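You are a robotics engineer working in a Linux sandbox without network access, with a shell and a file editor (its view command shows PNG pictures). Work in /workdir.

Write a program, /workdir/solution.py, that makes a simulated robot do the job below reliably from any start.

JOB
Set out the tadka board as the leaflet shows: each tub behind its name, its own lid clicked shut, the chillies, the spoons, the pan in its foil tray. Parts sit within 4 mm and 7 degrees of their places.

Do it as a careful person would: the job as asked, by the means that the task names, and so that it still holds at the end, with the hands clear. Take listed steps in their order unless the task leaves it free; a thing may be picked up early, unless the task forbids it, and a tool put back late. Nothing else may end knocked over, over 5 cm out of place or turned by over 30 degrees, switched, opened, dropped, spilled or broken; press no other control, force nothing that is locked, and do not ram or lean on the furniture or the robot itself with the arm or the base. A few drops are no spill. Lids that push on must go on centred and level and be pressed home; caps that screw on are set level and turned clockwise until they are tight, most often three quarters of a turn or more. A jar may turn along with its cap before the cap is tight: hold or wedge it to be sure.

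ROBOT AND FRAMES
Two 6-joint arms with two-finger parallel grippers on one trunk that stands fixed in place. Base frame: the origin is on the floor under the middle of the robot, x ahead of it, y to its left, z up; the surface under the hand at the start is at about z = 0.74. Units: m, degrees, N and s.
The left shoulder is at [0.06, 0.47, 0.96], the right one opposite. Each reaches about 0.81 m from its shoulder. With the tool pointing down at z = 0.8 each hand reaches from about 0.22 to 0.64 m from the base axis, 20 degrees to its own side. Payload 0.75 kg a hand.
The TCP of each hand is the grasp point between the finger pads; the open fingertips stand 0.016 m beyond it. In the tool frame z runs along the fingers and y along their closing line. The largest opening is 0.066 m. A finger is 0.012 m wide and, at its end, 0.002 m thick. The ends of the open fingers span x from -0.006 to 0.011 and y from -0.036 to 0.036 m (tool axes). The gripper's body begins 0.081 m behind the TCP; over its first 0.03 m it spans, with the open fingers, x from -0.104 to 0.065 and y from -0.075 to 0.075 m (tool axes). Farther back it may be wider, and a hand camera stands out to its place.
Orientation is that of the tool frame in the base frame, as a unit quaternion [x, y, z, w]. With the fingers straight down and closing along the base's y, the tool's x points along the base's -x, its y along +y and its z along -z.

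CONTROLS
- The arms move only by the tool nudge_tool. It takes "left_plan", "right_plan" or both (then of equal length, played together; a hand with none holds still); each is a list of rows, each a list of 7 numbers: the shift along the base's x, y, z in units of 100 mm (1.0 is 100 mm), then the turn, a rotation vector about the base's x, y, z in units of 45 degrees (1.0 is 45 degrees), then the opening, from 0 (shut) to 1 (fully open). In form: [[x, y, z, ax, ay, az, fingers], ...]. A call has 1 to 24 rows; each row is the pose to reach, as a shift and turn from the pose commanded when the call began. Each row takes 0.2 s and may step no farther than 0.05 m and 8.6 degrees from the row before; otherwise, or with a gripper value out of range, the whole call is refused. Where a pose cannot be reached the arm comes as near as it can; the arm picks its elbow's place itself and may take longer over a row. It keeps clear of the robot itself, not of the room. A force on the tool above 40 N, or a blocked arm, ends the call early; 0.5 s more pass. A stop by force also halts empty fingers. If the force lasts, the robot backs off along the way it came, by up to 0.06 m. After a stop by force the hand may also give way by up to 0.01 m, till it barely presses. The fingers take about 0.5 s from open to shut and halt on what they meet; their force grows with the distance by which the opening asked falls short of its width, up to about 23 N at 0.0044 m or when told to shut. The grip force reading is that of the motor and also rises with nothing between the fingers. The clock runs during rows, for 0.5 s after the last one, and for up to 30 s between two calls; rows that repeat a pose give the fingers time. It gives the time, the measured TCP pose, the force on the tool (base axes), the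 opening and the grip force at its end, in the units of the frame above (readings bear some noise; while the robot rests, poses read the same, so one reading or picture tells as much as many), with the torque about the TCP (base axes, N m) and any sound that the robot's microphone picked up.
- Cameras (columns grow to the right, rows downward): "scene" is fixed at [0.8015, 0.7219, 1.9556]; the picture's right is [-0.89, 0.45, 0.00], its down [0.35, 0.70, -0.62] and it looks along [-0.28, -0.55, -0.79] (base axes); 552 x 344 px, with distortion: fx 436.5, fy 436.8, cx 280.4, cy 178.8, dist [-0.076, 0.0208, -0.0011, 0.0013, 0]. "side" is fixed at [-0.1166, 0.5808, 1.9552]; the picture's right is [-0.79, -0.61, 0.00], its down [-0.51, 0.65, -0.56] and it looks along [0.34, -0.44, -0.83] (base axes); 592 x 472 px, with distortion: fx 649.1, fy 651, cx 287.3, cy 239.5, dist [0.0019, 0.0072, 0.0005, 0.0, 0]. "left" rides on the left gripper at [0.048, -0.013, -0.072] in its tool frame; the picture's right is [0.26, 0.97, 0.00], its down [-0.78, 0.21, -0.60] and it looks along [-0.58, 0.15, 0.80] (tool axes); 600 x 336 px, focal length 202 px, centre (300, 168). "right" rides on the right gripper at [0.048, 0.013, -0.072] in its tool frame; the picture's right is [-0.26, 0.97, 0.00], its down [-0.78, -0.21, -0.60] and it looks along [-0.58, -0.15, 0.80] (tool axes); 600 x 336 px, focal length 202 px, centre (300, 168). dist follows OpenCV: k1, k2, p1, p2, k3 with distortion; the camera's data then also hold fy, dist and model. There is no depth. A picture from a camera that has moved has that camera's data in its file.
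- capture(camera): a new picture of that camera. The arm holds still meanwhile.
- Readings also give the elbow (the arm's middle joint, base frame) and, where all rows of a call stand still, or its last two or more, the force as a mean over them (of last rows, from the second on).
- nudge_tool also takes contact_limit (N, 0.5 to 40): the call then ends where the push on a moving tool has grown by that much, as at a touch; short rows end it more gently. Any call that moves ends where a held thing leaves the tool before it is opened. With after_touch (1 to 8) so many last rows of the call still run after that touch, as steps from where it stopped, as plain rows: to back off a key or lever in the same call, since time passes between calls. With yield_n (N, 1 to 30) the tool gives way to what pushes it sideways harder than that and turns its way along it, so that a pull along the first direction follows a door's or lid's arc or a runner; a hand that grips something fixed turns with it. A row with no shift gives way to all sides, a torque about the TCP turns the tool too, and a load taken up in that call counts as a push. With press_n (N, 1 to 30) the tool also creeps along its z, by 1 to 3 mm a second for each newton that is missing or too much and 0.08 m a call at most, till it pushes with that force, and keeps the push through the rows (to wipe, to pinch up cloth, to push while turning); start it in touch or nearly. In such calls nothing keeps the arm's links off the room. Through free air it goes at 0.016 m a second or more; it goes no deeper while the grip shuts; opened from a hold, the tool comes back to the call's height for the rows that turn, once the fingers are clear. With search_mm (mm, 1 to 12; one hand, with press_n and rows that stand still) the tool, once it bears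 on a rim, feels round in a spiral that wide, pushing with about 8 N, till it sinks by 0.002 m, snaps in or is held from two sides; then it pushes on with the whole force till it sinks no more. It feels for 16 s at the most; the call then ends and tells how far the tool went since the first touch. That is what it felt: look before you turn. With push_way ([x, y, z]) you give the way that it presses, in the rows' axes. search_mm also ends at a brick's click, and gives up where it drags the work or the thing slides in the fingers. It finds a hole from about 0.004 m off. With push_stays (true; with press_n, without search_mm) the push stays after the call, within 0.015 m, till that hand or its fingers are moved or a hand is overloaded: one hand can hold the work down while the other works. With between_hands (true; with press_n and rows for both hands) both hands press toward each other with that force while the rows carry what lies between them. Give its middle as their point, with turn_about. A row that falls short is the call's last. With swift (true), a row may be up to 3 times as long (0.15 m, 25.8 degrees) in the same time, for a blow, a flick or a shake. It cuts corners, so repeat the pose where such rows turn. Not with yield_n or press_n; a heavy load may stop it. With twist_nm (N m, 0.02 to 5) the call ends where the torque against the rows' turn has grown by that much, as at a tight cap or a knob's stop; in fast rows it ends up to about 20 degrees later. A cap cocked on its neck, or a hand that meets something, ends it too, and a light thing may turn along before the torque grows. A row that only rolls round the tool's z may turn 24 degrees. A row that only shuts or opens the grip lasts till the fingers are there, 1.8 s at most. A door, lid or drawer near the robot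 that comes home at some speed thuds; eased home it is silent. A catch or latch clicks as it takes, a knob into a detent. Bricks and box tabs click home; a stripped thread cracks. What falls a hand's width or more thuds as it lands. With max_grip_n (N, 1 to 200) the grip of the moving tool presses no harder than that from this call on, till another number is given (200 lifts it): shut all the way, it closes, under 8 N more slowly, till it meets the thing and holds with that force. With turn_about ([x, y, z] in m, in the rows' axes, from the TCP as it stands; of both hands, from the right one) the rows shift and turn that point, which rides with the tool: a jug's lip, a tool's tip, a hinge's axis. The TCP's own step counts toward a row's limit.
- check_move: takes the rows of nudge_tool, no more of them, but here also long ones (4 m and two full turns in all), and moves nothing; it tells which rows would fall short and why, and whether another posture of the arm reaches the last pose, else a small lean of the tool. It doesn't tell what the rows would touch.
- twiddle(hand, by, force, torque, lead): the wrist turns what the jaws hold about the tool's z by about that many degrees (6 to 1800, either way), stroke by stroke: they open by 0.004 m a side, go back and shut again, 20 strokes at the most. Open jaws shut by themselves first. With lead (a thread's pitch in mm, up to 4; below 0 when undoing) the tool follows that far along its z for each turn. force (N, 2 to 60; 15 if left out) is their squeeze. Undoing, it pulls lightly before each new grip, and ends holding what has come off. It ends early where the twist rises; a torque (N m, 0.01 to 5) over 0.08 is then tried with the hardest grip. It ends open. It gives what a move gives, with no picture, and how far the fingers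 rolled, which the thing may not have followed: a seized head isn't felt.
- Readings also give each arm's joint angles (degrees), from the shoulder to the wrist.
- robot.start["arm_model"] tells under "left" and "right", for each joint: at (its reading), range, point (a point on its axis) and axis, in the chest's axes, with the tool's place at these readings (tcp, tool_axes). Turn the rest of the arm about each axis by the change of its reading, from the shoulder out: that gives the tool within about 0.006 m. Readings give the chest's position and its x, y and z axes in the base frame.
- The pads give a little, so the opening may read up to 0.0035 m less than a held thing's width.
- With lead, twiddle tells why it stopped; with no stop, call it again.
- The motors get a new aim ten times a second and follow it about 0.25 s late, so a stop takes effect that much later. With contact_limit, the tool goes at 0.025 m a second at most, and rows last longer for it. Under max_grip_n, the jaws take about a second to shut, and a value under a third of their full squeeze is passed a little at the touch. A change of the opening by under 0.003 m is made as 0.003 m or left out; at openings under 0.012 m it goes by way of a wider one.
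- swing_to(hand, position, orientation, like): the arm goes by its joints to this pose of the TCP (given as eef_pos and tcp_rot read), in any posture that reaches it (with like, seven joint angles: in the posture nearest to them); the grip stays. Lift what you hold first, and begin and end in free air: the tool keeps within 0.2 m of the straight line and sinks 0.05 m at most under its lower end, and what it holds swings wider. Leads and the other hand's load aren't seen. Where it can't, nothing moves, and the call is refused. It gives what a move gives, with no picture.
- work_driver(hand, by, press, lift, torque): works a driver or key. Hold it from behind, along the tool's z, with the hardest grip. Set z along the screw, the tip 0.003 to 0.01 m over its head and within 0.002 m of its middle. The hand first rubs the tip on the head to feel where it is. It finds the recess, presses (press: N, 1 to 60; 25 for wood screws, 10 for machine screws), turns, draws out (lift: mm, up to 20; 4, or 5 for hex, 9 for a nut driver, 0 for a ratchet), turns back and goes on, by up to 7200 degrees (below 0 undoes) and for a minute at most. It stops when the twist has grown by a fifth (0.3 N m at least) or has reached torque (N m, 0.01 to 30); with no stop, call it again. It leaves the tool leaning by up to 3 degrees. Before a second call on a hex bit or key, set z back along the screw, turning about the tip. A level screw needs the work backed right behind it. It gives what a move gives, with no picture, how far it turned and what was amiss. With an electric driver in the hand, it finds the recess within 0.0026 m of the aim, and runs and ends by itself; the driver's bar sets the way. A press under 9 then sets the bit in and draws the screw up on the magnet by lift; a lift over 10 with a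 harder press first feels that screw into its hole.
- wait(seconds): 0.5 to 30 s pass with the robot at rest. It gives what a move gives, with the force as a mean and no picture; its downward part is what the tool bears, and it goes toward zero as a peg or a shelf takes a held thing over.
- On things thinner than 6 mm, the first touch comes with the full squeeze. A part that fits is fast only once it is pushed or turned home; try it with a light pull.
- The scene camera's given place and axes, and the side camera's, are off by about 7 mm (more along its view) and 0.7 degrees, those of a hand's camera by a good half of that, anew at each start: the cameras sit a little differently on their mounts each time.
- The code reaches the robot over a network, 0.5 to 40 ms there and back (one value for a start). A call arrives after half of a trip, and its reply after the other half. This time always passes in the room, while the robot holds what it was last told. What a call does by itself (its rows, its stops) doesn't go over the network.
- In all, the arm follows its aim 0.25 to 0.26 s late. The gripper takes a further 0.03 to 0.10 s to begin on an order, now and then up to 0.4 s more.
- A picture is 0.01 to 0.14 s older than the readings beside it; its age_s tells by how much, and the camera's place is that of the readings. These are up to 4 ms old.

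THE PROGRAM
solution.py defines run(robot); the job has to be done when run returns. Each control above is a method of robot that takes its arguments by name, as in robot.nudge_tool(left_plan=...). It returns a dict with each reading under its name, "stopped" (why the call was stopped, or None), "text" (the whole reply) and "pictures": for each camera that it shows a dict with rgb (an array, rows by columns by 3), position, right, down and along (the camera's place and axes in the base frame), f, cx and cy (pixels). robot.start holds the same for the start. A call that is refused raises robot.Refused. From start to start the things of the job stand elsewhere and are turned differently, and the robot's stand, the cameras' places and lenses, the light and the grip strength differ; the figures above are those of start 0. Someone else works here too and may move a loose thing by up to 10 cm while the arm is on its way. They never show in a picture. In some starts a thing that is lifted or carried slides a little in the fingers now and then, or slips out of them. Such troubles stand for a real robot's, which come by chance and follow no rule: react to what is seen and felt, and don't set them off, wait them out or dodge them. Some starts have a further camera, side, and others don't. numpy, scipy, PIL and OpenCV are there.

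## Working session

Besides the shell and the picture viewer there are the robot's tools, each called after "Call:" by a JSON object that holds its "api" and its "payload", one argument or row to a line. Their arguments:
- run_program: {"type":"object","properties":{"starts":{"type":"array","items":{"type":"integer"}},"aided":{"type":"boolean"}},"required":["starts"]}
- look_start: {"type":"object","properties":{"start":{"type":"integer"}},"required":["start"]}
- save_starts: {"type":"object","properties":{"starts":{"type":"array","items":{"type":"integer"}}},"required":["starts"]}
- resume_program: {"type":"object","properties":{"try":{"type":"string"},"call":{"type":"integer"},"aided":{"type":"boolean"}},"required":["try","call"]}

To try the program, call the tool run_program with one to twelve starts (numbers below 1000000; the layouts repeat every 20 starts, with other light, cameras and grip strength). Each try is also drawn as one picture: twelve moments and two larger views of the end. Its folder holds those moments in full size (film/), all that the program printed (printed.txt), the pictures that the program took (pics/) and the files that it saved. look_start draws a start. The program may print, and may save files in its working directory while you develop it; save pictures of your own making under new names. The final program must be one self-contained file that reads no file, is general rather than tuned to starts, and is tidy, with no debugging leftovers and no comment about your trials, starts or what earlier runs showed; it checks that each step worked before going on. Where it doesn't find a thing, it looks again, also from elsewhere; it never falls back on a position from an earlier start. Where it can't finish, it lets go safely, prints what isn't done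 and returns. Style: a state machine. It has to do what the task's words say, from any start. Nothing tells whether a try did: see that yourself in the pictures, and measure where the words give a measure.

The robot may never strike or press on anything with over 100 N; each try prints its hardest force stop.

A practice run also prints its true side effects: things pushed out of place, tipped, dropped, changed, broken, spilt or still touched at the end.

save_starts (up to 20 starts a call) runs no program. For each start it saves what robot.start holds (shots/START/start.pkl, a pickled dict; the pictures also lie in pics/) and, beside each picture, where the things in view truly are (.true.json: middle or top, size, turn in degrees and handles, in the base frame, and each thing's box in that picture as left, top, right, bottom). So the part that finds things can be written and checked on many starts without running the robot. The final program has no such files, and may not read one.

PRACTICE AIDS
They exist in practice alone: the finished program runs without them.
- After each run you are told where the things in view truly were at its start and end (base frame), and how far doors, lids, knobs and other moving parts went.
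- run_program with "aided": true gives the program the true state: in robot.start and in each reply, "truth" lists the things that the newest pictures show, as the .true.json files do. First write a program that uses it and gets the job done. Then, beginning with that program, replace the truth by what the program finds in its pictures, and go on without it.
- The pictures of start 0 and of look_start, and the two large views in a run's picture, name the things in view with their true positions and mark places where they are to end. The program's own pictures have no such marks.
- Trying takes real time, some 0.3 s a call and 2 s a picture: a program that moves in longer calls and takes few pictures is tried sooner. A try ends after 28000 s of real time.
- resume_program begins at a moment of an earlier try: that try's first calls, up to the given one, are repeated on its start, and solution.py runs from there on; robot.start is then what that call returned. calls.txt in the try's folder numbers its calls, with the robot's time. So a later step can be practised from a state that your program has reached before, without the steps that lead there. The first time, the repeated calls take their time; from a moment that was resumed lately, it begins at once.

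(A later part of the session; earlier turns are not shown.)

View /workdir/view/p.png

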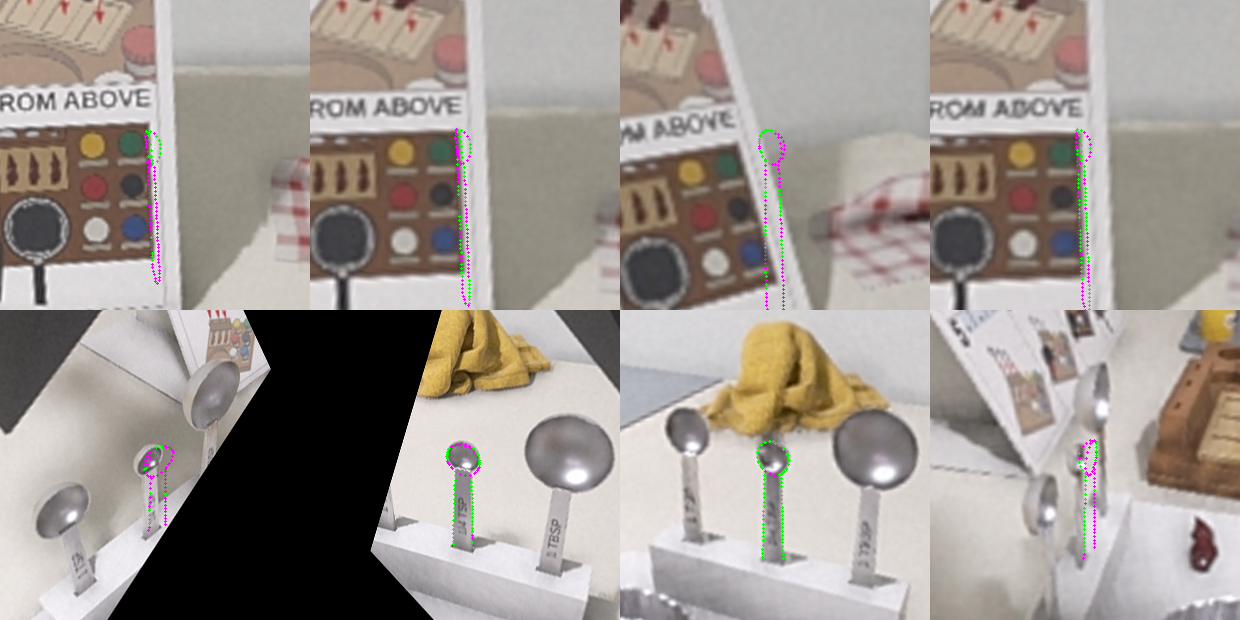

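```bash
cd /workdir/dev; python3 - <<'EOF'
from ed import sub
sub('45_','''        """Finds whatever is missing."""
        for part in self.parts:
            if part.place is None:
                self.search(part, views, TABLE_AREA)
        standing = [spoon for spoon in self.spoons if spoon.place is not None and tilt_of(spoon.place) < 20 * DEG]
        for thing, load in ((self.holder, standing), (self.mats[0], self.tubs + self.lids),
                            (self.mats[1], [self.pan, self.foil, *self.chillies, *standing])):
            centres = [part.centre for part in load if part.place is not None and not self.on_board(part.place)]
            if thing.place is None and centres:
                self.search(thing, views, area_round(np.mean(centres, 0), 0.06))
''','''        """Finds whatever is missing; each part is first looked for among the others of its kind."""
        def search_among(thing, others, reach):
            centres = [part.centre for part in others if part.place is not None and not self.on_board(part.place)]
            if thing.place is None and centres:
                self.search(thing, views, area_round(np.mean(centres, 0), reach))

        for part in self.parts:
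            search_among(part, [other for other in self.parts if type(other) is type(part)], 0.13)
            if part.place is None:
                self.search(part, views, TABLE_AREA)
        standing = [spoon for spoon in self.spoons if spoon.place is not None and tilt_of(spoon.place) < 20 * DEG]
        search_among(self.holder, standing, 0.06)
        search_among(self.mats[0], self.tubs + self.lids, 0.06)
        search_among(self.mats[1], [self.pan, self.foil, *self.chillies, *standing], 0.06)
''')
EOF
cat > b_survey.py <<'EOF'
"""b_survey.py PATTERN...: redo the runs' searches offline and compare with the truth"""
from util import *
import lib,util,multiprocessing as mp
def one(run):
    R,L,F=rec(run); j=snap(run,0); S=pickle.load(open(f'/workdir/runs/{run}/snap.pkl','rb')); n=S[0][1]; cal=j.calibration
    vs=[vw(run,k,cal) for k in range(1,n+1)]; sc=Scene(cal); sc.board.place=j.scene.board.place; t0=time.process_time(); sh={}
    o=lib.find
    def f(th,*a):
        r=o(th,*a)
        if r: sh[th.name]=r.share
        return r
    lib.find=f; sc.search_all(vs); lib.find=o; out=[]
    T={}
    for _,_,r in L[:S[0][0]]:
        for t in r.get('truth') or []: T[t['name']+str(round(t['centre'][0],2))*('chilli' in t['name'])]=t
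    for a,b in zip((*sc.parts,sc.holder,*sc.mats),(*j.scene.parts,j.scene.holder,*j.scene.mats)):
        if a.place is None: out.append(a.name+' MISSING'); continue
        ts=[t for t in T.values() if all(w in t['name'] for w in a.name.replace('tray','').split()[isinstance(a,Chilli):])]
        if ts and isinstance(a,Part): d=min(norm(truth_pose(t)[:2,3]-a.place[:2,3]) for t in ts)
        elif b.place is not None: d=norm(a.place[:2,3]-b.place[:2,3])
        else: d=0
        if d>9*MM: out.append(f'{a.name} {d/MM:.0f}mm {sh.get(a.name,0):.2f}')
    util._CAP.clear()
    return run,round(time.process_time()-t0),out,[(type(a).__name__,sh.get(a.name,0)) for a in sc.parts]
runs=[os.path.basename(d) for p in sys.argv[1:] for d in sorted(glob.glob(f'/workdir/runs/{p}*')) if os.path.exists(d+'/snap.pkl')]
with mp.Pool(2) as p: Rs=p.map(one,runs,1)
for r in Rs:
    if r[2]: print(*r[:3])
print('cpu',np.percentile([r[1] for r in Rs],[50,100]),len(Rs))
for k in ('Pan','Foil','Tub','Lid','Chilli','Spoon'): print(k,np.sort([s for r in Rs for n,s in r[3] if n==k and s])[:6])
EOF
time OMP_NUM_THREADS=1 OPENBLAS_NUM_THREADS=1 timeout 570 python3 b_survey.py 075 077
```

```text
075_start80 27 ['spoon holder 14mm 0.81']
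075_start85 25 ['pan 11mm 0.88', 'foil tray 12mm 0.82', 'ghee tub 11mm 0.81', 'hing tub 10mm 0.70', 'cumin tub 12mm 0.75', 'mustard tub 10mm 0.73', 'garlic tub 10mm 0.77', 'turmeric tub 12mm 0.56', 'left chilli 11mm 0.91', 'middle chilli 11mm 0.88', 'right chilli 10mm 0.84', 'large spoon 14mm 0.85', 'medium spoon 14mm 0.88', 'small spoon 13mm 0.85']
075_start91 35 ['small spoon 46mm 0.54', 'mat of the pan 17mm 0.77']
075_start93 26 ['pan 10mm 0.93', 'foil tray 9mm 0.80', 'large spoon 11mm 0.83', 'medium spoon 9mm 0.89']
075_start94 26 ['spoon holder 10mm 0.81']
075_start95 53 ['ghee tub 10mm 0.56', 'hing tub 9mm 0.53', 'cumin tub 12mm 0.75', 'mustard tub 11mm 0.71', 'garlic tub 12mm 0.51', 'turmeric tub 11mm 0.58', 'yellow lid 11mm 0.89']
075_start96 26 ['spoon holder 30mm 0.78']
075_start97 26 ['pan 11mm 0.91', 'foil tray 10mm 0.81', 'left chilli 9mm 0.96', 'middle chilli 10mm 0.96', 'large spoon 12mm 0.89', 'medium spoon 11mm 0.91', 'small spoon 10mm 0.84']
077_start126 27 ['spoon holder 27mm 0.58']
077_start139 28 ['cumin tub 9mm 0.85', 'small spoon 11mm 0.61']
cpu [26.5 53. ] 24
Pan [0.67 0.72 0.74 0.76 0.8  0.81]
Foil [0.67 0.68 0.69 0.7  0.7  0.71]
Tub [0.47 0.48 0.49 0.49 0.51 0.52]
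Lid [0.54 0.58 0.6  0.61 0.65 0.65]
Chilli [0.69 0.72 0.72 0.73 0.76 0.76]
Spoon [0.54 0.58 0.6  0.61 0.65 0.66]
real	5m52.138s
user	10m55.913s
sys	0m19.617s
```

```bash
cd /workdir/dev; cat > t.py <<'EOF'
from util import *
run='077_start139'; L=pickle.load(open(f'/workdir/runs/{run}/log.pkl','rb')); j=snap(run,-3); G=inverse(j.scene.board.place@j.scene.foil.goal)
for i in range(810,828):
    n,k,r=L[i]
    if 'left_eef_pos' in r:
        p=apply(G@tool_at(j.calibration,'left',r),FINGER_EDGES[1])/MM; t=truth_of(r,'foil')
        print(i,n[:5],len(k.get('left_plan',[])),f'r{norm(p[:2]):.1f} z{p[2]:.1f}',r['left_contact_force'],t and (round(t['centre'][2]*1000-765),t['tilt']),(r['stopped'] or '')[:20])
EOF
python3 t.py
```

```text
810 nudge 1 r45.1 z8.3 [3.8, -5.0, 0.9] (6, 6) 
811 nudge 1 r45.1 z8.3 [3.2, -1.6, 8.4] (7, 6) 
812 nudge 5 r52.4 z8.4 [8.5, -7.1, -1.6] (6, 6) 
813 nudge 1 r53.4 z11.9 [7.0, -3.7, -1.8] (6, 6) 
814 nudge 4 r44.6 z19.5 [-0.5, 0.6, -2.6] (7, 7) 
815 nudge 10 r45.7 z9.6 [1.3, -0.4, 6.7] (8, 8) 
816 nudge 1 r45.6 z9.4 [4.4, -4.1, 1.7] (8, 7) 
817 nudge 1 r45.6 z9.3 [-0.5, 0.8, 9.2] (8, 7) 
818 nudge 4 r52.2 z8.4 [6.7, -9.2, 1.7] (7, 6) 
819 nudge 1 r52.9 z10.4 [7.8, -9.5, -1.3] (7, 6) 
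820 nudge 4 r42.9 z21.3 [-1.2, 2.5, -1.3] (7, 6) 
821 nudge 8 r46.4 z8.2 [2.4, -1.3, 14.6] (6, 6) 
822 nudge 1 r46.6 z8.3 [3.2, -5.4, 5.2] (6, 6) 
823 nudge 1 r46.3 z9.1 [-0.8, 0.8, 3.6] (8, 8) stopped in row 1 (le
824 nudge 1 r46.8 z10.5 [-1.4, 1.7, 0.0] (7, 7) stopped in row 1 (le
825 nudge 3 r47.9 z100.1 [-0.1, -0.1, -2.1] (7, 7) 
826 swing 0 r38.4 z187.8 [-3.5, 5.9, -0.9] (7, 7) 
827 nudge 22 r57.3 z95.8 [1.2, -0.8, 0.8] (7, 7) 
```

```bash
cd /workdir/dev; python3 - <<'EOF'
from ed import sub
sub('45_','''            centres = [part.centre for part in others if part.place is not None and not self.on_board(part.place)]
            if thing.place is None and centres:
                self.search(thing, views, area_round(np.mean(centres, 0), reach))

        for part in self.parts:
            search_among(part, [other for other in self.parts if type(other) is type(part)], 0.13)
''','''            centres = [other.centre for other in others if other.place is not None and not self.on_board(other.place)]
            if thing.place is None and centres:
                self.search(thing, views, area_round(middle(centres, 0), reach))

        for part in self.parts:
            kin = [other for other in self.parts if type(other) is type(part)]
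            search_among(part, kin + [self.holder] * isinstance(part, Spoon), 0.13)
''')
sub('45_','def search_among(thing, others, reach):','def search_among(thing, others, reach, middle=np.median):')
sub('45_','self.tubs + self.lids, 0.06)','self.tubs + self.lids, 0.06, np.mean)')
sub('45_','*self.chillies, *standing], 0.06)','*self.chillies, *standing], 0.06, np.mean)')
sub('60_','''            if self.tries[self.part] % 3 == 1:
                self.part.lose()
''','''            if self.tries[self.part] % 3 == 1:
                self.part.lose()
            if self.tries[self.part] == 4:
                self.part.last_seen = None
''')
sub('60_','''                arm.move(above, blend(before, above, 0.15), stride=0.012, free=False)
                arm.settle(before, 1.5 * MM, 0.7 * MM, 2)
''','''                arm.move(above, raised(before, 6 * MM), stride=0.012, free=False)
                arm.settle(raised(before, 3.5 * MM), 1.5 * MM, 0.7 * MM, 2)
                arm.move(before, free=False)
''')
sub('26_','((0, 8.2), (20, 7.0), (0, 6.9), (10, 6.9))','((0, 7.4), (20, 6.8), (0, 6.6), (10, 6.6))')
sub('26_','((46, 24), (51, height), (58.7, height))','((47, 20), (51.5, height), (58.7, height))')
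EOF
cat > t.py <<'EOF'
from util import *
for run in ('075_start91','077_start139'):
  R,L,F=rec(run); j=snap(run,0); S=pickle.load(open(f'/workdir/runs/{run}/snap.pkl','rb')); n=S[0][1]; cal=j.calibration
  vs=[vw(run,k,cal) for k in range(1,n+1)]; sc=j.scene
  print([(p.place[:3,3]/MM).round() for p in sc.spoons],truth_of(L[0][2],'small')['centre'])
  sp=sc.spoons[2]; rest=sp.rests[0]; sp.place=None
  for g in likely_places(sp,vs,sc.blinds(sp),rest,MAT_TOP,area_round((sc.spoons[0].centre+sc.spoons[1].centre)/2,.13),6):
    sol=sc.blinds(sp)+[Solid(pose(g[:3,3]),(.03,.03,.036))]
    f=fit_thing(sp,g,vs,sol); f2=fit_thing(sp,g,vs,sol,6); print((g[:3,3]/MM).round(),round(yaw_of(g)/DEG),round(f.share,2),f.seen,round(f2.share,2),f2.seen,(f2.place[:3,3]/MM).round())
EOF
python3 t.py
```

```text
[array([550., 220., 754.]), array([545., 323., 753.]), array([549., 271., 752.])] [0.553, 0.268, 0.806]
[553. 274. 753.] -60 0.48 270 0.51 280 [548. 272. 753.]
[541. 322. 753.] -120 0.37 280 0.36 283 [537. 324. 753.]
[553. 326. 753.] -60 0.0 0 0.0 0 [553. 326. 753.]
[453. 238. 753.] -60 0.27 331 0.25 330 [455. 236. 752.]
[501. 282. 753.] -90 0.19 312 0.2 305 [500. 281. 752.]
[553. 226. 753.] -120 0.37 90 0.45 73 [554. 225. 753.]
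[array([578., 171., 753.]), array([574., 274., 753.]), array([ 702., -334.,  755.])] [0.574, 0.223, 0.806]
[581. 225. 753.] -60 0.63 305 0.67 304 [575. 222. 752.]
[585. 281. 753.] -60 0.31 65 0.32 74 [592. 278. 753.]
[585. 173. 753.] -60 0.0 0 0.0 0 [585. 173. 753.]
[573. 173. 753.] 180 0.27 48 0.39 192 [569. 175. 752.]
[461. 189. 753.] -30 0.27 320 0.32 316 [457. 191. 753.]
[509.  97. 753.] -30 0.26 303 0.26 305 [507.  98. 753.]
```

```bash
cd /workdir; ls; wc -l src/*.py
```

```text
__pycache__
dev
exp
log.txt
pics
runs
shots
solution.py
src
src_v1
src_v2
start0
tools
view
   186 src/10_geometry.py
   365 src/20_vision.py
    72 src/24_gripper.py
    43 src/25_board.py
   431 src/26_things.py
   371 src/30_arm.py
    98 src/40_find.py
   160 src/45_scene.py
   140 src/50_plan.py
    83 src/55_drag.py
   572 src/60_job.py
  2521 total
```

```bash
cd /workdir; cat src/60_job.py
```

```text
# ----------------------------------------------------------------------------------------------
# The job, as a state machine.
# ----------------------------------------------------------------------------------------------
class State(enum.Enum):
    SURVEY = "look over the table, calibrate the arms and find the things"
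    BRING_BOARD = "slide the board to where both hands reach it well"
    CHOOSE = "take up the next part of the leaflet"
    FIND = "look for a part that is not where it was thought to be"
    PLAN = "choose the hand, the grasp and the way"
    APPROACH = "go over the part and look at it from close by"
    GRASP = "take the part"
    CARRY = "bring it over its place"
    SET_DOWN = "lower it into its place and let go"
    PRESS = "press a lid till it clicks"
    ALIGN = "turn a shut tub till its label faces the front"
    COAX = "work the foil tray down into its recess"
    CHECK = "see that the part sits where it should"
    INSPECT = "look the whole board over"
    RECOVER = "come to a safe stand after a setback"
    UNTANGLE = "swing the arms out of a posture that they can't leave otherwise"
    FINISH = "take the hands away and report"
    END = "nothing more"


# Places of the right tool (x, y, z, heading, lean) that between them show its half of the table.
LOOKOUTS = ((0.37, -0.11, 1.00, 20, 10), (0.43, -0.09, 0.94, 80, 15), (0.41, -0.15, 0.93, -20, 30),
            (0.47, -0.11, 0.93, 45, 25), (0.31, -0.33, 0.97, 0, 5), (0.42, -0.33, 0.96, 0, 15),
            (0.54, -0.33, 0.96, 0, 20), (0.51, -0.43, 0.96, 80, 15), (0.51, -0.27, 0.96, -70, 15),
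            (0.55, -0.31, 0.96, 140, 5))
PARKED = (0.30, -0.40, 1.05, -20, 0)
PRESS_FORCES, PRESS_GAPE = (10, 16, 22, 28, 34), 20 * MM
POKE_FORCES = (1.0, 1.4, 1.8, 2.2, 2.2)
NUDGES = np.array([(0, 0), (0, 1.2), (0, -1.2), (0, 2.4), (0, -2.4), (1.6, 0), (-1.6, 0), (0, 3.6), (0, -3.6)]) * MM
MOST_TRIES = 9


def mirrored(hand, x, y, z, heading, lean):
    side = -SIDES[hand]
    return pose((x, side * y, z), tool_rotation(side * heading * DEG, lean * DEG))


class Job:
    def __init__(self, robot):
        self.robot = robot
        self.calibration = Calibration(robot.start)
        self.arms = [Arm(robot, hand, self.calibration) for hand in SIDES]
        self.scene = Scene(self.calibration)
        self.part = self.transfer = self.held = self.taken = None
        self.tries = collections.Counter()

    def run(self):
        state = State.SURVEY
        while state is not State.END:
            try:
                state = getattr(self, state.name.lower())()
            except (Setback, self.robot.Refused) as setback:
                print(f"Setback on trying to {state.value} ({self.part.name if self.part else 'board'}): {setback}")
                self.tries[State.RECOVER] += 1
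                state = self.after_setback(state, setback)

    def after_setback(self, state, setback):
        if state is State.FINISH:
            return State.END
        if self.tries[State.RECOVER] > 60:
            return State.FINISH
        if state is State.RECOVER:
            return State.UNTANGLE
        only_shifted = isinstance(setback, Slip) and self.held is not None and self.holds()
        return State.CARRY if only_shifted else State.RECOVER

    # Moving and looking -----------------------------------------------------------------------
    def way(self, arm, target):
        carried = [] if self.held is None else [self.part]
        load = apply(self.held, self.part.load) if carried else ()
        solids = self.scene.supports() + self.scene.obstacles(*carried)
        return route(arm, arm.tool, target, solids, max(arm.width, arm.opening), load)

    def travel(self, arm, target):
        arm.limber_up()
        way = self.way(arm, target)
        if way is None:
            raise Setback("there is no clear way")
        arm.move(*way, stride=0.035 if self.held is None else 0.025)

    def park(self, *arms):
        for arm in arms:
            target = mirrored(arm.hand, *PARKED)
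            if norm(arm.tool[:3, 3] - target[:3, 3]) > 0.03:
                self.travel(arm, target)

    def take_turn(self, arm):
        """Gives the table to this arm, with its fingers open."""
        self.park(*(other for other in self.arms if other is not arm))
        arm.opening = FULL_OPENING

    def look(self, arm):
        view = arm.view(arm.picture(), arm.q)
        self.scene.watch_board(view)
        return view

    def viewer(self, point):
        """The arm that is at work, or else the nearer one."""
        return self.transfer.arm if self.transfer else min(self.arms, key=lambda arm: norm(point - shoulder(arm.hand)))

    def look_at(self, point, heading, distance=0.2, leans=(20, 35, 5)):
        """A view of the point from as near this heading as it can be had: a list of one or none."""
        arm = self.viewer(point)
        self.take_turn(arm)
        for turn, lean in itertools.product((0, 20, -20, 40, -40, 60, -60), leans):
            tool = viewpoint(point, heading + turn * DEG, lean * DEG, distance)
            if slack(arm.joints(tool)) > 12 * DEG and self.way(arm, tool):
                self.travel(arm, tool)
                return [self.look(arm)]
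        return []

    def side_views(self, part):
        """Views of the whole part from two sides."""
        point, distance = (apply(part.place, 0.02 * UP), 0.19) if part.large else (part.centre, 0.17)
        outward = math.atan2(*(point - shoulder(self.viewer(point).hand))[1::-1])
        return [view for side in (-1, 1) for view in self.look_at(point, outward + side * 45 * DEG, distance, (20, 30, 5))]

    def tour(self):
        """Views of the whole table, each time from somewhat other places."""
        self.tries[State.SURVEY] += 1
        offset = 0.03 * min(1, self.tries[State.SURVEY] - 1) * bearings(2.4 * self.tries[State.SURVEY])
        views = []
        for arm in sorted(self.arms, key=lambda arm: -norm(arm.tool[:3, 3] - mirrored(arm.hand, *PARKED)[:3, 3])):
            self.take_turn(arm)
            shots = []
            for lookout in LOOKOUTS:
                tool = shifted(mirrored(arm.hand, *lookout), offset)
                while slack(arm.joints(tool)) < 10 * DEG and tool[0, 3] > 0.3:
                    tool = shifted(tool, 0.01 * unit((shoulder(arm.hand) - tool[:3, 3]) * (1, 1, 0)))
                if self.way(arm, tool):
                    self.travel(arm, tool)
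                    shots.append((arm.picture(), arm.q))
            if self.tries[State.SURVEY] == 1:
                arm.calibrate_mount([picture for picture, _ in shots])
            for shot in shots:
                views.append(arm.view(*shot))
                self.scene.watch_board(views[-1])
        for view in views:
            view.camera = self.calibration.camera(view.hand, view.q)
        return views

    # Holding a part ---------------------------------------------------------------------------
    def holds(self):
        arm, part = self.transfer.arm, self.part
        least, most = max(0.4 * part.girth, part.girth - 6 * MM), min(part.gape - 4 * MM, part.girth + 9 * MM)
        return arm.grip > 0.6 and least < arm.width < most

    def way_in(self, nudge=(0.0, 0.0)):
        """The tool's poses on the held part's way into its target."""
        if not self.holds():
            raise Setback("it has slipped out")
        target = self.scene.board.place @ shifted(self.transfer.target, (*nudge, 0))
        return target @ np.array(self.part.way_in(self.transfer.target)) @ inverse(self.held)

    def see_held(self, lifted=True):
        """Looks how the part lies in the fingers now."""
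        arm, part = self.transfer.arm, self.part
        part.place = arm.tool @ self.held
        view = self.look(arm)
        tool, tip = arm.tool, apply(arm.tool, FINGERTIP)
        guesses, leeway = part.in_grip(tool, tool @ self.taken, lifted)
        fit = max((fit_outline([view], part.shape, guess, leeway, tip, 20, tries=3) for guess in guesses),
                  key=lambda fit: fit.merit)
        if fit.share > 0.6 and fit.seen > 12:
            self.held = inverse(tool) @ fit.place
            if isinstance(part, Tub):
                turn = part.label_turn(fit.place, [view], [])
                if part.legible and abs(turn) < 25 * DEG:
                    self.held = self.held @ pose(rotation=rot_z(turn))

    def lower(self, nudge):
        """Lowers the part till it is in or stands on something; gives its height over its target."""
        arm = self.transfer.arm
        tools = self.way_in(nudge)
        sunk = 0.0
        for tool, most_over in zip(tools[1:], itertools.chain([self.part.first_touch], itertools.repeat(8 * MM))):
            for _ in range(4):
                with contextlib.suppress(Slip):
                    arm.move(raised(tool, sunk), stride=0.007, free=False)
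                    break
                sunk = 0.0
            if not self.holds():
                return 0.0
            over = arm.tool[2, 3] - tool[2, 3]
            if over > most_over:
                break
            sunk = max(0.0, sunk - 0.7 * over)
        return arm.tool[2, 3] - tools[-1][2, 3] + self.part.drop

    def let_go(self, arm, gape):
        """Opens the fingers, but not so far that they wedge between other things, and draws them back."""
        arm.set_opening(gape, rows=2)
        self.held = None
        if arm.width < gape - 4 * MM:
            arm.set_opening(max(0.0, arm.width - 3 * MM))
        self.calibration.loosen_board(0.5 * MM)
        arm.move(*(arm.within_reach(backed(arm.tool, length)) for length in (0.015, STANDOFF)), stride=0.02)

    def in_place(self, part):
        """Tells whether the part sits well; after several tries, whether it sits well enough."""
        strict = self.tries[part] < 3 and self.tries[part, State.COAX] < len(POKE_FORCES)
        return part.sits(self.scene.board.place, strict)

    def examine(self, part, views, second_look=True):
        """Fits a part where it was left, with more views if it seems gone or amiss; tells whether it is there."""
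        scene, left_at, was_in_place = self.scene, part.place, self.in_place(part)
        found = scene.refit(part, views)
        if second_look and (not found or was_in_place and not self.in_place(part)):
            part.place = left_at
            views = self.side_views(part)[::-1] + views
            found = scene.refit(part, views)
        if not found:
            part.lose()
            return False
        tub = part.base if isinstance(part, Lid) and part.shut else part
        if isinstance(tub, Tub) and not tub.legible and scene.on_board(tub.place):
            scene.refit(part, self.look_at(tub.centre, yaw_of(tub.place) + math.pi / 2, 0.15, (30, 40, 20)) + views)
        return True

    def label_askew(self, part, most=3.5 * DEG):
        """By how much the tub under a shut lid has to be turned back; 0 if it stands well enough."""
        if not (isinstance(part, Lid) and part.shut and self.tries[part, State.ALIGN] < 4):
            return 0.0
        turn = wrap(yaw_of(self.scene.board.place) - yaw_of(part.base.place))
        return turn * (abs(turn) > most)

    def reach_round(self, arm, tool, gape):
        arm.set_opening(gape)
        arm.move(backed(tool, 0.022), tool, stride=0.015, free=False)
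        blocked = (inverse(tool) @ arm.tool)[2, 3] < -5 * MM
        if blocked or not (arm.settle(tool, 1.6 * MM, 2 * MM, 2) or arm.settle(tool, 3 * MM, 3.5 * MM, 1)):
            raise Setback("the fingers did not get round it")

    def lift(self, tool):
        """Lifts the held part a little; a spoon that sticks in its slot is put back."""
        arm, before = self.transfer.arm, self.transfer.arm.tool
        with contextlib.suppress(Slip):
            arm.move(raised(tool, 0.02), stride=0.012, free=False)
        rise, pull = arm.tool[2, 3] - before[2, 3], -arm.reply[arm.hand + "_contact_force"][2]
        if isinstance(self.part, Spoon) and rise < 13 * MM and pull > 5.5:
            with contextlib.suppress(Slip):
                arm.move(before, stride=0.008, free=False)
            self.held = None
            raise Setback("it sticks in its slot")

    # The states -------------------------------------------------------------------------------
    def survey(self):
        views = self.tour()
        if self.scene.board.place is None:
            return State.SURVEY if self.tries[State.SURVEY] < 3 else State.FINISH
        self.scene.search_all(views)
        self.scene.guess_facets()
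        self.scene.fence_off()
        return State.CHOOSE

    def bring_board(self):
        self.tries[State.BRING_BOARD] += 1
        board, planner = self.scene.board, BoardPlanner(self.scene, self.arms)
        way = planner.way()
        grips = way and planner.grips(way)
        if not grips:
            self.tries[State.BRING_BOARD] = MOST_TRIES
            return State.CHOOSE
        grasps, way = grips
        self.take_turn(self.arms[0])
        for arm, grasp in zip(self.arms, grasps):
            arm.opening = FULL_OPENING
            self.travel(arm, backed(board.place @ grasp, STANDOFF))
            self.look(arm)
        if norm(twist_between(way[0], board.place)[3:]) > 8 * MM:
            return State.CHOOSE
        for arm, grasp in zip(self.arms, grasps):
            arm.set_opening(board.gape)
            arm.move(board.place @ grasp, stride=0.015, free=False)
            if not arm.settle(board.place @ grasp, 3.5 * MM, 3.5 * MM, tries=3):
                raise Setback("the fingers did not get round its wall")
        for arm in self.arms:
            arm.set_opening(0.0, rows=2, max_grip_n=30)
            if arm.width < 3 * MM:
                raise Setback("the fingers missed its wall")
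        grasps = [inverse(way[0]) @ arm.tool for arm in self.arms]
        move_together(self.arms, [np.array(way[1:]) @ grasp for grasp in grasps])
        for arm in self.arms:
            arm.relax()
        felt = blend(*(arm.tool @ inverse(grasp) for arm, grasp in zip(self.arms, grasps)), 0.5)
        self.calibration.loosen_board(8 * MM, felt)
        self.scene.board_moved(self.calibration.board)
        for arm in self.arms:
            arm.set_opening(board.gape, rows=2)
        for arm in self.arms:
            self.let_go(arm, board.gape)
            arm.set_opening(FULL_OPENING)
            self.look(arm)
        self.park(*self.arms[1:])
        self.look_at(board.place[:3, 3] + (0, 0.02, 0), -50 * DEG, 0.26)
        return State.CHOOSE

    def open_parts(self):
        """The parts of the leaflet's first unfinished step that can still be done."""
        for step in self.scene.steps:
            parts = [part for part in step if not part.done and self.tries[part] < MOST_TRIES
                     and (part.base is None or part.base.done)]
            if parts:
                return parts
        return []

    def choose(self):
        self.transfer = self.part = None
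        for thing in (*self.scene.parts, self.scene.holder):
            if thing.place is None and self.tries[thing, State.FIND] < 3:
                self.part = thing
                return State.FIND
        if self.tries[State.BRING_BOARD] < 5 and not any(part.done for part in self.scene.parts):
            return State.BRING_BOARD
        parts = self.open_parts()
        if not parts:
            return State.INSPECT
        self.part = min(parts, key=lambda part: self.tries[part, State.PLAN])
        if self.part.place is None:
            self.tries[self.part] = MOST_TRIES
            return State.CHOOSE
        return State.PLAN

    def find(self):
        thing = self.part
        self.tries[thing, State.FIND] += 1
        if thing.last_seen is not None:
            views, area = [], area_round(thing.last_seen, 0.15)
            for heading in (0, 70, -70):
                views += self.look_at(thing.last_seen, heading * DEG, 0.27)
            self.scene.search(thing, views, area)
            thing.last_seen = None
        else:
            self.scene.search_all(self.tour())
        if thing.place is not None:
            self.tries[thing, State.FIND] = 0
        return State.CHOOSE

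    def plan(self):
        self.tries[self.part, State.PLAN] += 1
        if self.tries[self.part] >= MOST_TRIES or self.tries[self.part, State.PLAN] > 3 * MOST_TRIES:
            self.tries[self.part] = MOST_TRIES
            return State.CHOOSE
        self.transfer = Planner(self.scene, self.arms, self.part).plan()
        if self.transfer is None:
            if self.tries[self.part] % 3 == 1:
                self.part.lose()
            if self.tries[self.part] == 4:
                self.part.last_seen = None
            raise Setback("no grasp will do")
        return State.APPROACH

    def approach(self):
        arm, part, scene = self.transfer.arm, self.part, self.scene
        planned = part.place
        views = self.side_views(part) if part.large else []
        self.take_turn(arm)
        self.travel(arm, backed(part.place @ self.transfer.grasp, STANDOFF))
        views.insert(0, self.look(arm))
        if not scene.refit(part, views):
            part.lose()
            return State.CHOOSE
        if self.in_place(part) or part.jammed(scene.board.place) and not self.tries[part, State.COAX]:
            return State.CHECK
        if not scene.check_neighbours(part, views[0]):
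            return State.CHOOSE
        change = twist_between(planned, part.place)
        as_planned = norm(change[3:]) < 8 * MM and norm(change[:3]) < 10 * DEG
        tool = part.place @ self.transfer.grasp
        clear = ease(arm, tool[None], part.gape, [], scene.obstacles(part, part.base)).any()
        return State.GRASP if as_planned and clear else State.PLAN

    def grasp(self):
        arm, part, grasp = self.transfer.arm, self.part, self.transfer.grasp
        self.tries[part] += 1
        self.tries[part, State.COAX] = 0
        tool = part.place @ grasp
        self.reach_round(arm, tool, part.gape)
        if isinstance(part, Foil) and self.tries[part, State.GRASP] < 3:
            part.take(arm, part.FACET_WIDTH)
            if arm.width > part.FACET_WIDTH:
                self.tries[part, State.GRASP] += 1
                self.tries[part] -= 1
                self.let_go(arm, part.gape)
                part.place = part.place @ pose(rotation=rot_z(part.FACET / 3))
                return State.PLAN
        else:
            part.take(arm)
        self.tries[part, State.GRASP] = 0
        if not self.holds() or abs(arm.width - part.girth) > part.girth_range:
            raise Setback("the fingers missed it")
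        off = twist_between(np.eye(4), inverse(arm.tool) @ tool) * (0, 1, 0, 1, 0, 1)
        self.held = self.taken = twisted(inverse(grasp), off, np.zeros(3))
        if len(part.swivels) > 1:
            self.see_held(lifted=False)
            self.taken, part.place = self.held, arm.tool @ self.held
        self.transfer.origin = inverse(self.scene.board.place) @ part.place
        self.lift(tool)
        return State.CARRY

    def carry(self):
        self.travel(self.transfer.arm, raised(self.way_in()[0], 12 * MM))
        return State.SET_DOWN

    def set_down(self):
        arm, part = self.transfer.arm, self.part
        for nudge in NUDGES:
            for _ in range(3):
                self.see_held()
                above = self.way_in(nudge)[0]
                near = norm(twist_between(arm.tool, above)[3:]) < 3 * MM
                arm.settle(above)
                if near:
                    break
            if self.lower(nudge) < part.stuck_above:
                if isinstance(part, Chilli):
                    arm.settle(self.way_in(nudge)[-1], 1.2 * MM, 1.2 * MM, 2)
                part.place = self.scene.board.place @ self.transfer.target
                self.let_go(arm, part.gape)
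                return State.CHECK
            arm.move(above, stride=0.008, free=False)
        raise Setback("it does not go in")

    def press(self):
        arm, lid = self.transfer.arm, self.part
        self.tries[lid] += 1
        top = apply(lid.place, lid.HEIGHT * UP)
        outward = math.atan2(*(top - shoulder(arm.hand))[1::-1])
        turns, leans = np.radians(list(itertools.product((0, 20, -20), (0, 10, 20, 30, 40, 50)))).T
        tools = np.array([pose(top, tool_rotation(outward + turn, lean)) @ pose(-FINGER_EDGES[1])
                          for turn, lean in zip(turns, leans)])
        scores = ease(arm, tools, PRESS_GAPE, [], self.scene.obstacles(lid, lid.base)) * np.exp(-turns ** 2 - leans)
        if not scores.any():
            raise Setback("the fingers can't get at it")
        tool = tools[scores.argmax()]
        arm.opening, arm.clicked = PRESS_GAPE, False
        self.travel(arm, raised(tool, 0.02))
        arm.settle(raised(tool, 6 * MM), 1 * MM, 2 * MM)
        arm.move(raised(tool, -3 * MM), stride=0.006, free=False)
        for force in PRESS_FORCES:
            arm.push_down(tool, force)
            lid.shut = arm.clicked
            if lid.shut:
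                break
        arm.move(tool, raised(tool, 0.02), backed(tool, STANDOFF), stride=0.02, free=False)
        self.calibration.loosen_board(1 * MM)
        lid.place = raised(lid.place, -2 * MM * lid.shut)
        return State.CHECK

    def align(self):
        lid, turn = self.part, self.label_askew(self.part)
        self.tries[lid, State.ALIGN] += 1
        scores = Planner(self.scene, self.arms, lid).eases(lid.place) * lid.liking
        if not scores.any():
            raise Setback("the fingers can't get at it")
        hand, grasp = np.unravel_index(scores.argmax(), scores.shape)
        arm = self.transfer.arm = self.arms[hand]
        self.take_turn(arm)
        self.travel(arm, backed(lid.place @ lid.tools[grasp], STANDOFF))
        self.look(arm)
        self.reach_round(arm, lid.place @ lid.tools[grasp], lid.gape)
        lid.take(arm)
        arm.move(spun(arm.tool, turn, lid.centre), stride=0.005, free=False)
        self.let_go(arm, lid.gape)
        lid.base.place = lid.base.place @ pose(rotation=rot_z(turn))
        return State.CHECK

    def coax(self):
        foil, scene = self.part, self.scene
        force = POKE_FORCES[self.tries[foil, State.COAX]]
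        self.tries[foil, State.COAX] += 1
        options = [(arm, skew, np.array([foil.poke(*spot, skew) for spot in foil.POKES]))
                   for arm in self.arms for skew in (0, -15, 15, -30, 30)]
        scores = [ease(arm, scene.board.place @ pokes[:, -1], 0.0, [], scene.obstacles(foil)).min() / (15 + abs(skew))
                  for arm, skew, pokes in options]
        if not any(scores):
            raise Setback("the fingers can't get at it")
        arm, _, pokes = options[np.argmax(scores)]
        self.transfer.arm = arm
        self.take_turn(arm)
        self.travel(arm, raised(scene.board.place @ pokes[0, 0], 0.04))
        self.look(arm)
        arm.set_opening(0.0, rows=2, max_grip_n=10)
        for above, before, against in scene.board.place @ pokes:
            push = force * unit(against[:3, 3] - before[:3, 3])
            with contextlib.suppress(Slip):
                arm.move(above, raised(before, 6 * MM), stride=0.012, free=False)
                arm.settle(raised(before, 3.5 * MM), 1.5 * MM, 0.7 * MM, 2)
                arm.move(before, free=False)
                arm.move(against, stride=0.003, free=False, push=push)
                arm.move(raised(against, 4.5 * MM), stride=0.01, free=False, push=push)
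            with contextlib.suppress(Slip):
                arm.move(raised(before, 4.5 * MM), above, stride=0.008, free=False)
        self.calibration.loosen_board(1 * MM)
        arm.move(raised(above, 0.04), stride=0.02)
        return State.CHECK

    def check(self):
        arm, part, scene = self.transfer.arm, self.part, self.scene
        arm.set_opening(FULL_OPENING)
        views = [self.look(arm)]
        views = (self.side_views(part) if part.large else []) + views
        if not self.examine(part, views, second_look=not part.large):
            return State.CHOOSE
        if not self.in_place(part):
            hopeful = part.jammed(scene.board.place) and self.tries[part, State.COAX] < len(POKE_FORCES)
            return State.COAX if hopeful else State.PLAN
        if isinstance(part, Lid) and not part.shut:
            return State.PRESS if self.tries[part] < MOST_TRIES else State.CHOOSE
        if self.label_askew(part):
            return State.ALIGN
        part.done = True
        return State.CHOOSE

    def inspect(self):
        scene, board = self.scene, self.scene.board.place
        views = []
        for x, y in ((0.074, -0.03), (0.074, 0.06), (-0.073, -0.07), (-0.073, 0.07)):
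            views += self.look_at(apply(board, (x, y, 0.02)), yaw_of(board) + math.pi / 2, 0.2, (30, 45, 15))
        self.tries[State.INSPECT] += 1
        covered = [part.base for part in scene.parts if part.done]
        for part in scene.parts:
            if part.done and part not in covered:
                self.tries[part] = 3
                part.done = self.examine(part, views) and self.in_place(part) and not self.label_askew(part, 6.5 * DEG)
        return State.CHOOSE if self.open_parts() and self.tries[State.INSPECT] < 3 else State.FINISH

    def recover(self):
        part, transfer = self.part, self.transfer
        self.tries[part] += 1
        for arm in self.arms:
            arm.limber_up()
        if self.held is not None:
            if self.holds() and transfer.target is not transfer.origin:
                transfer.target = transfer.origin
                return State.CARRY
            if self.holds():
                self.lower(NUDGES[0])
            part.place, self.held = transfer.arm.tool @ self.held, None
            part.lose()
        for arm in self.arms:
            if arm.tool[2, 3] < 0.9:
                arm.relax()
                self.let_go(arm, min(FULL_OPENING, max(arm.opening, arm.width + 10 * MM)))
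        return State.CHOOSE

    def untangle(self):
        for arm in self.arms:
            if arm.tool[2, 3] < 0.95:
                with contextlib.suppress(Setback):
                    arm.send([raised(arm.servo.aim, 0.1)])
                arm.swing_home()
        return State.RECOVER

    def finish(self):
        for arm in self.arms:
            arm.opening = FULL_OPENING
            self.park(arm)
        return State.END


def run(robot):
    job = Job(robot)
    job.run()
    missing = [part.name for step in job.scene.steps for part in step if not part.done]
    print("Not done: " + ", ".join(missing) if missing else "The tadka board is set out.")
```

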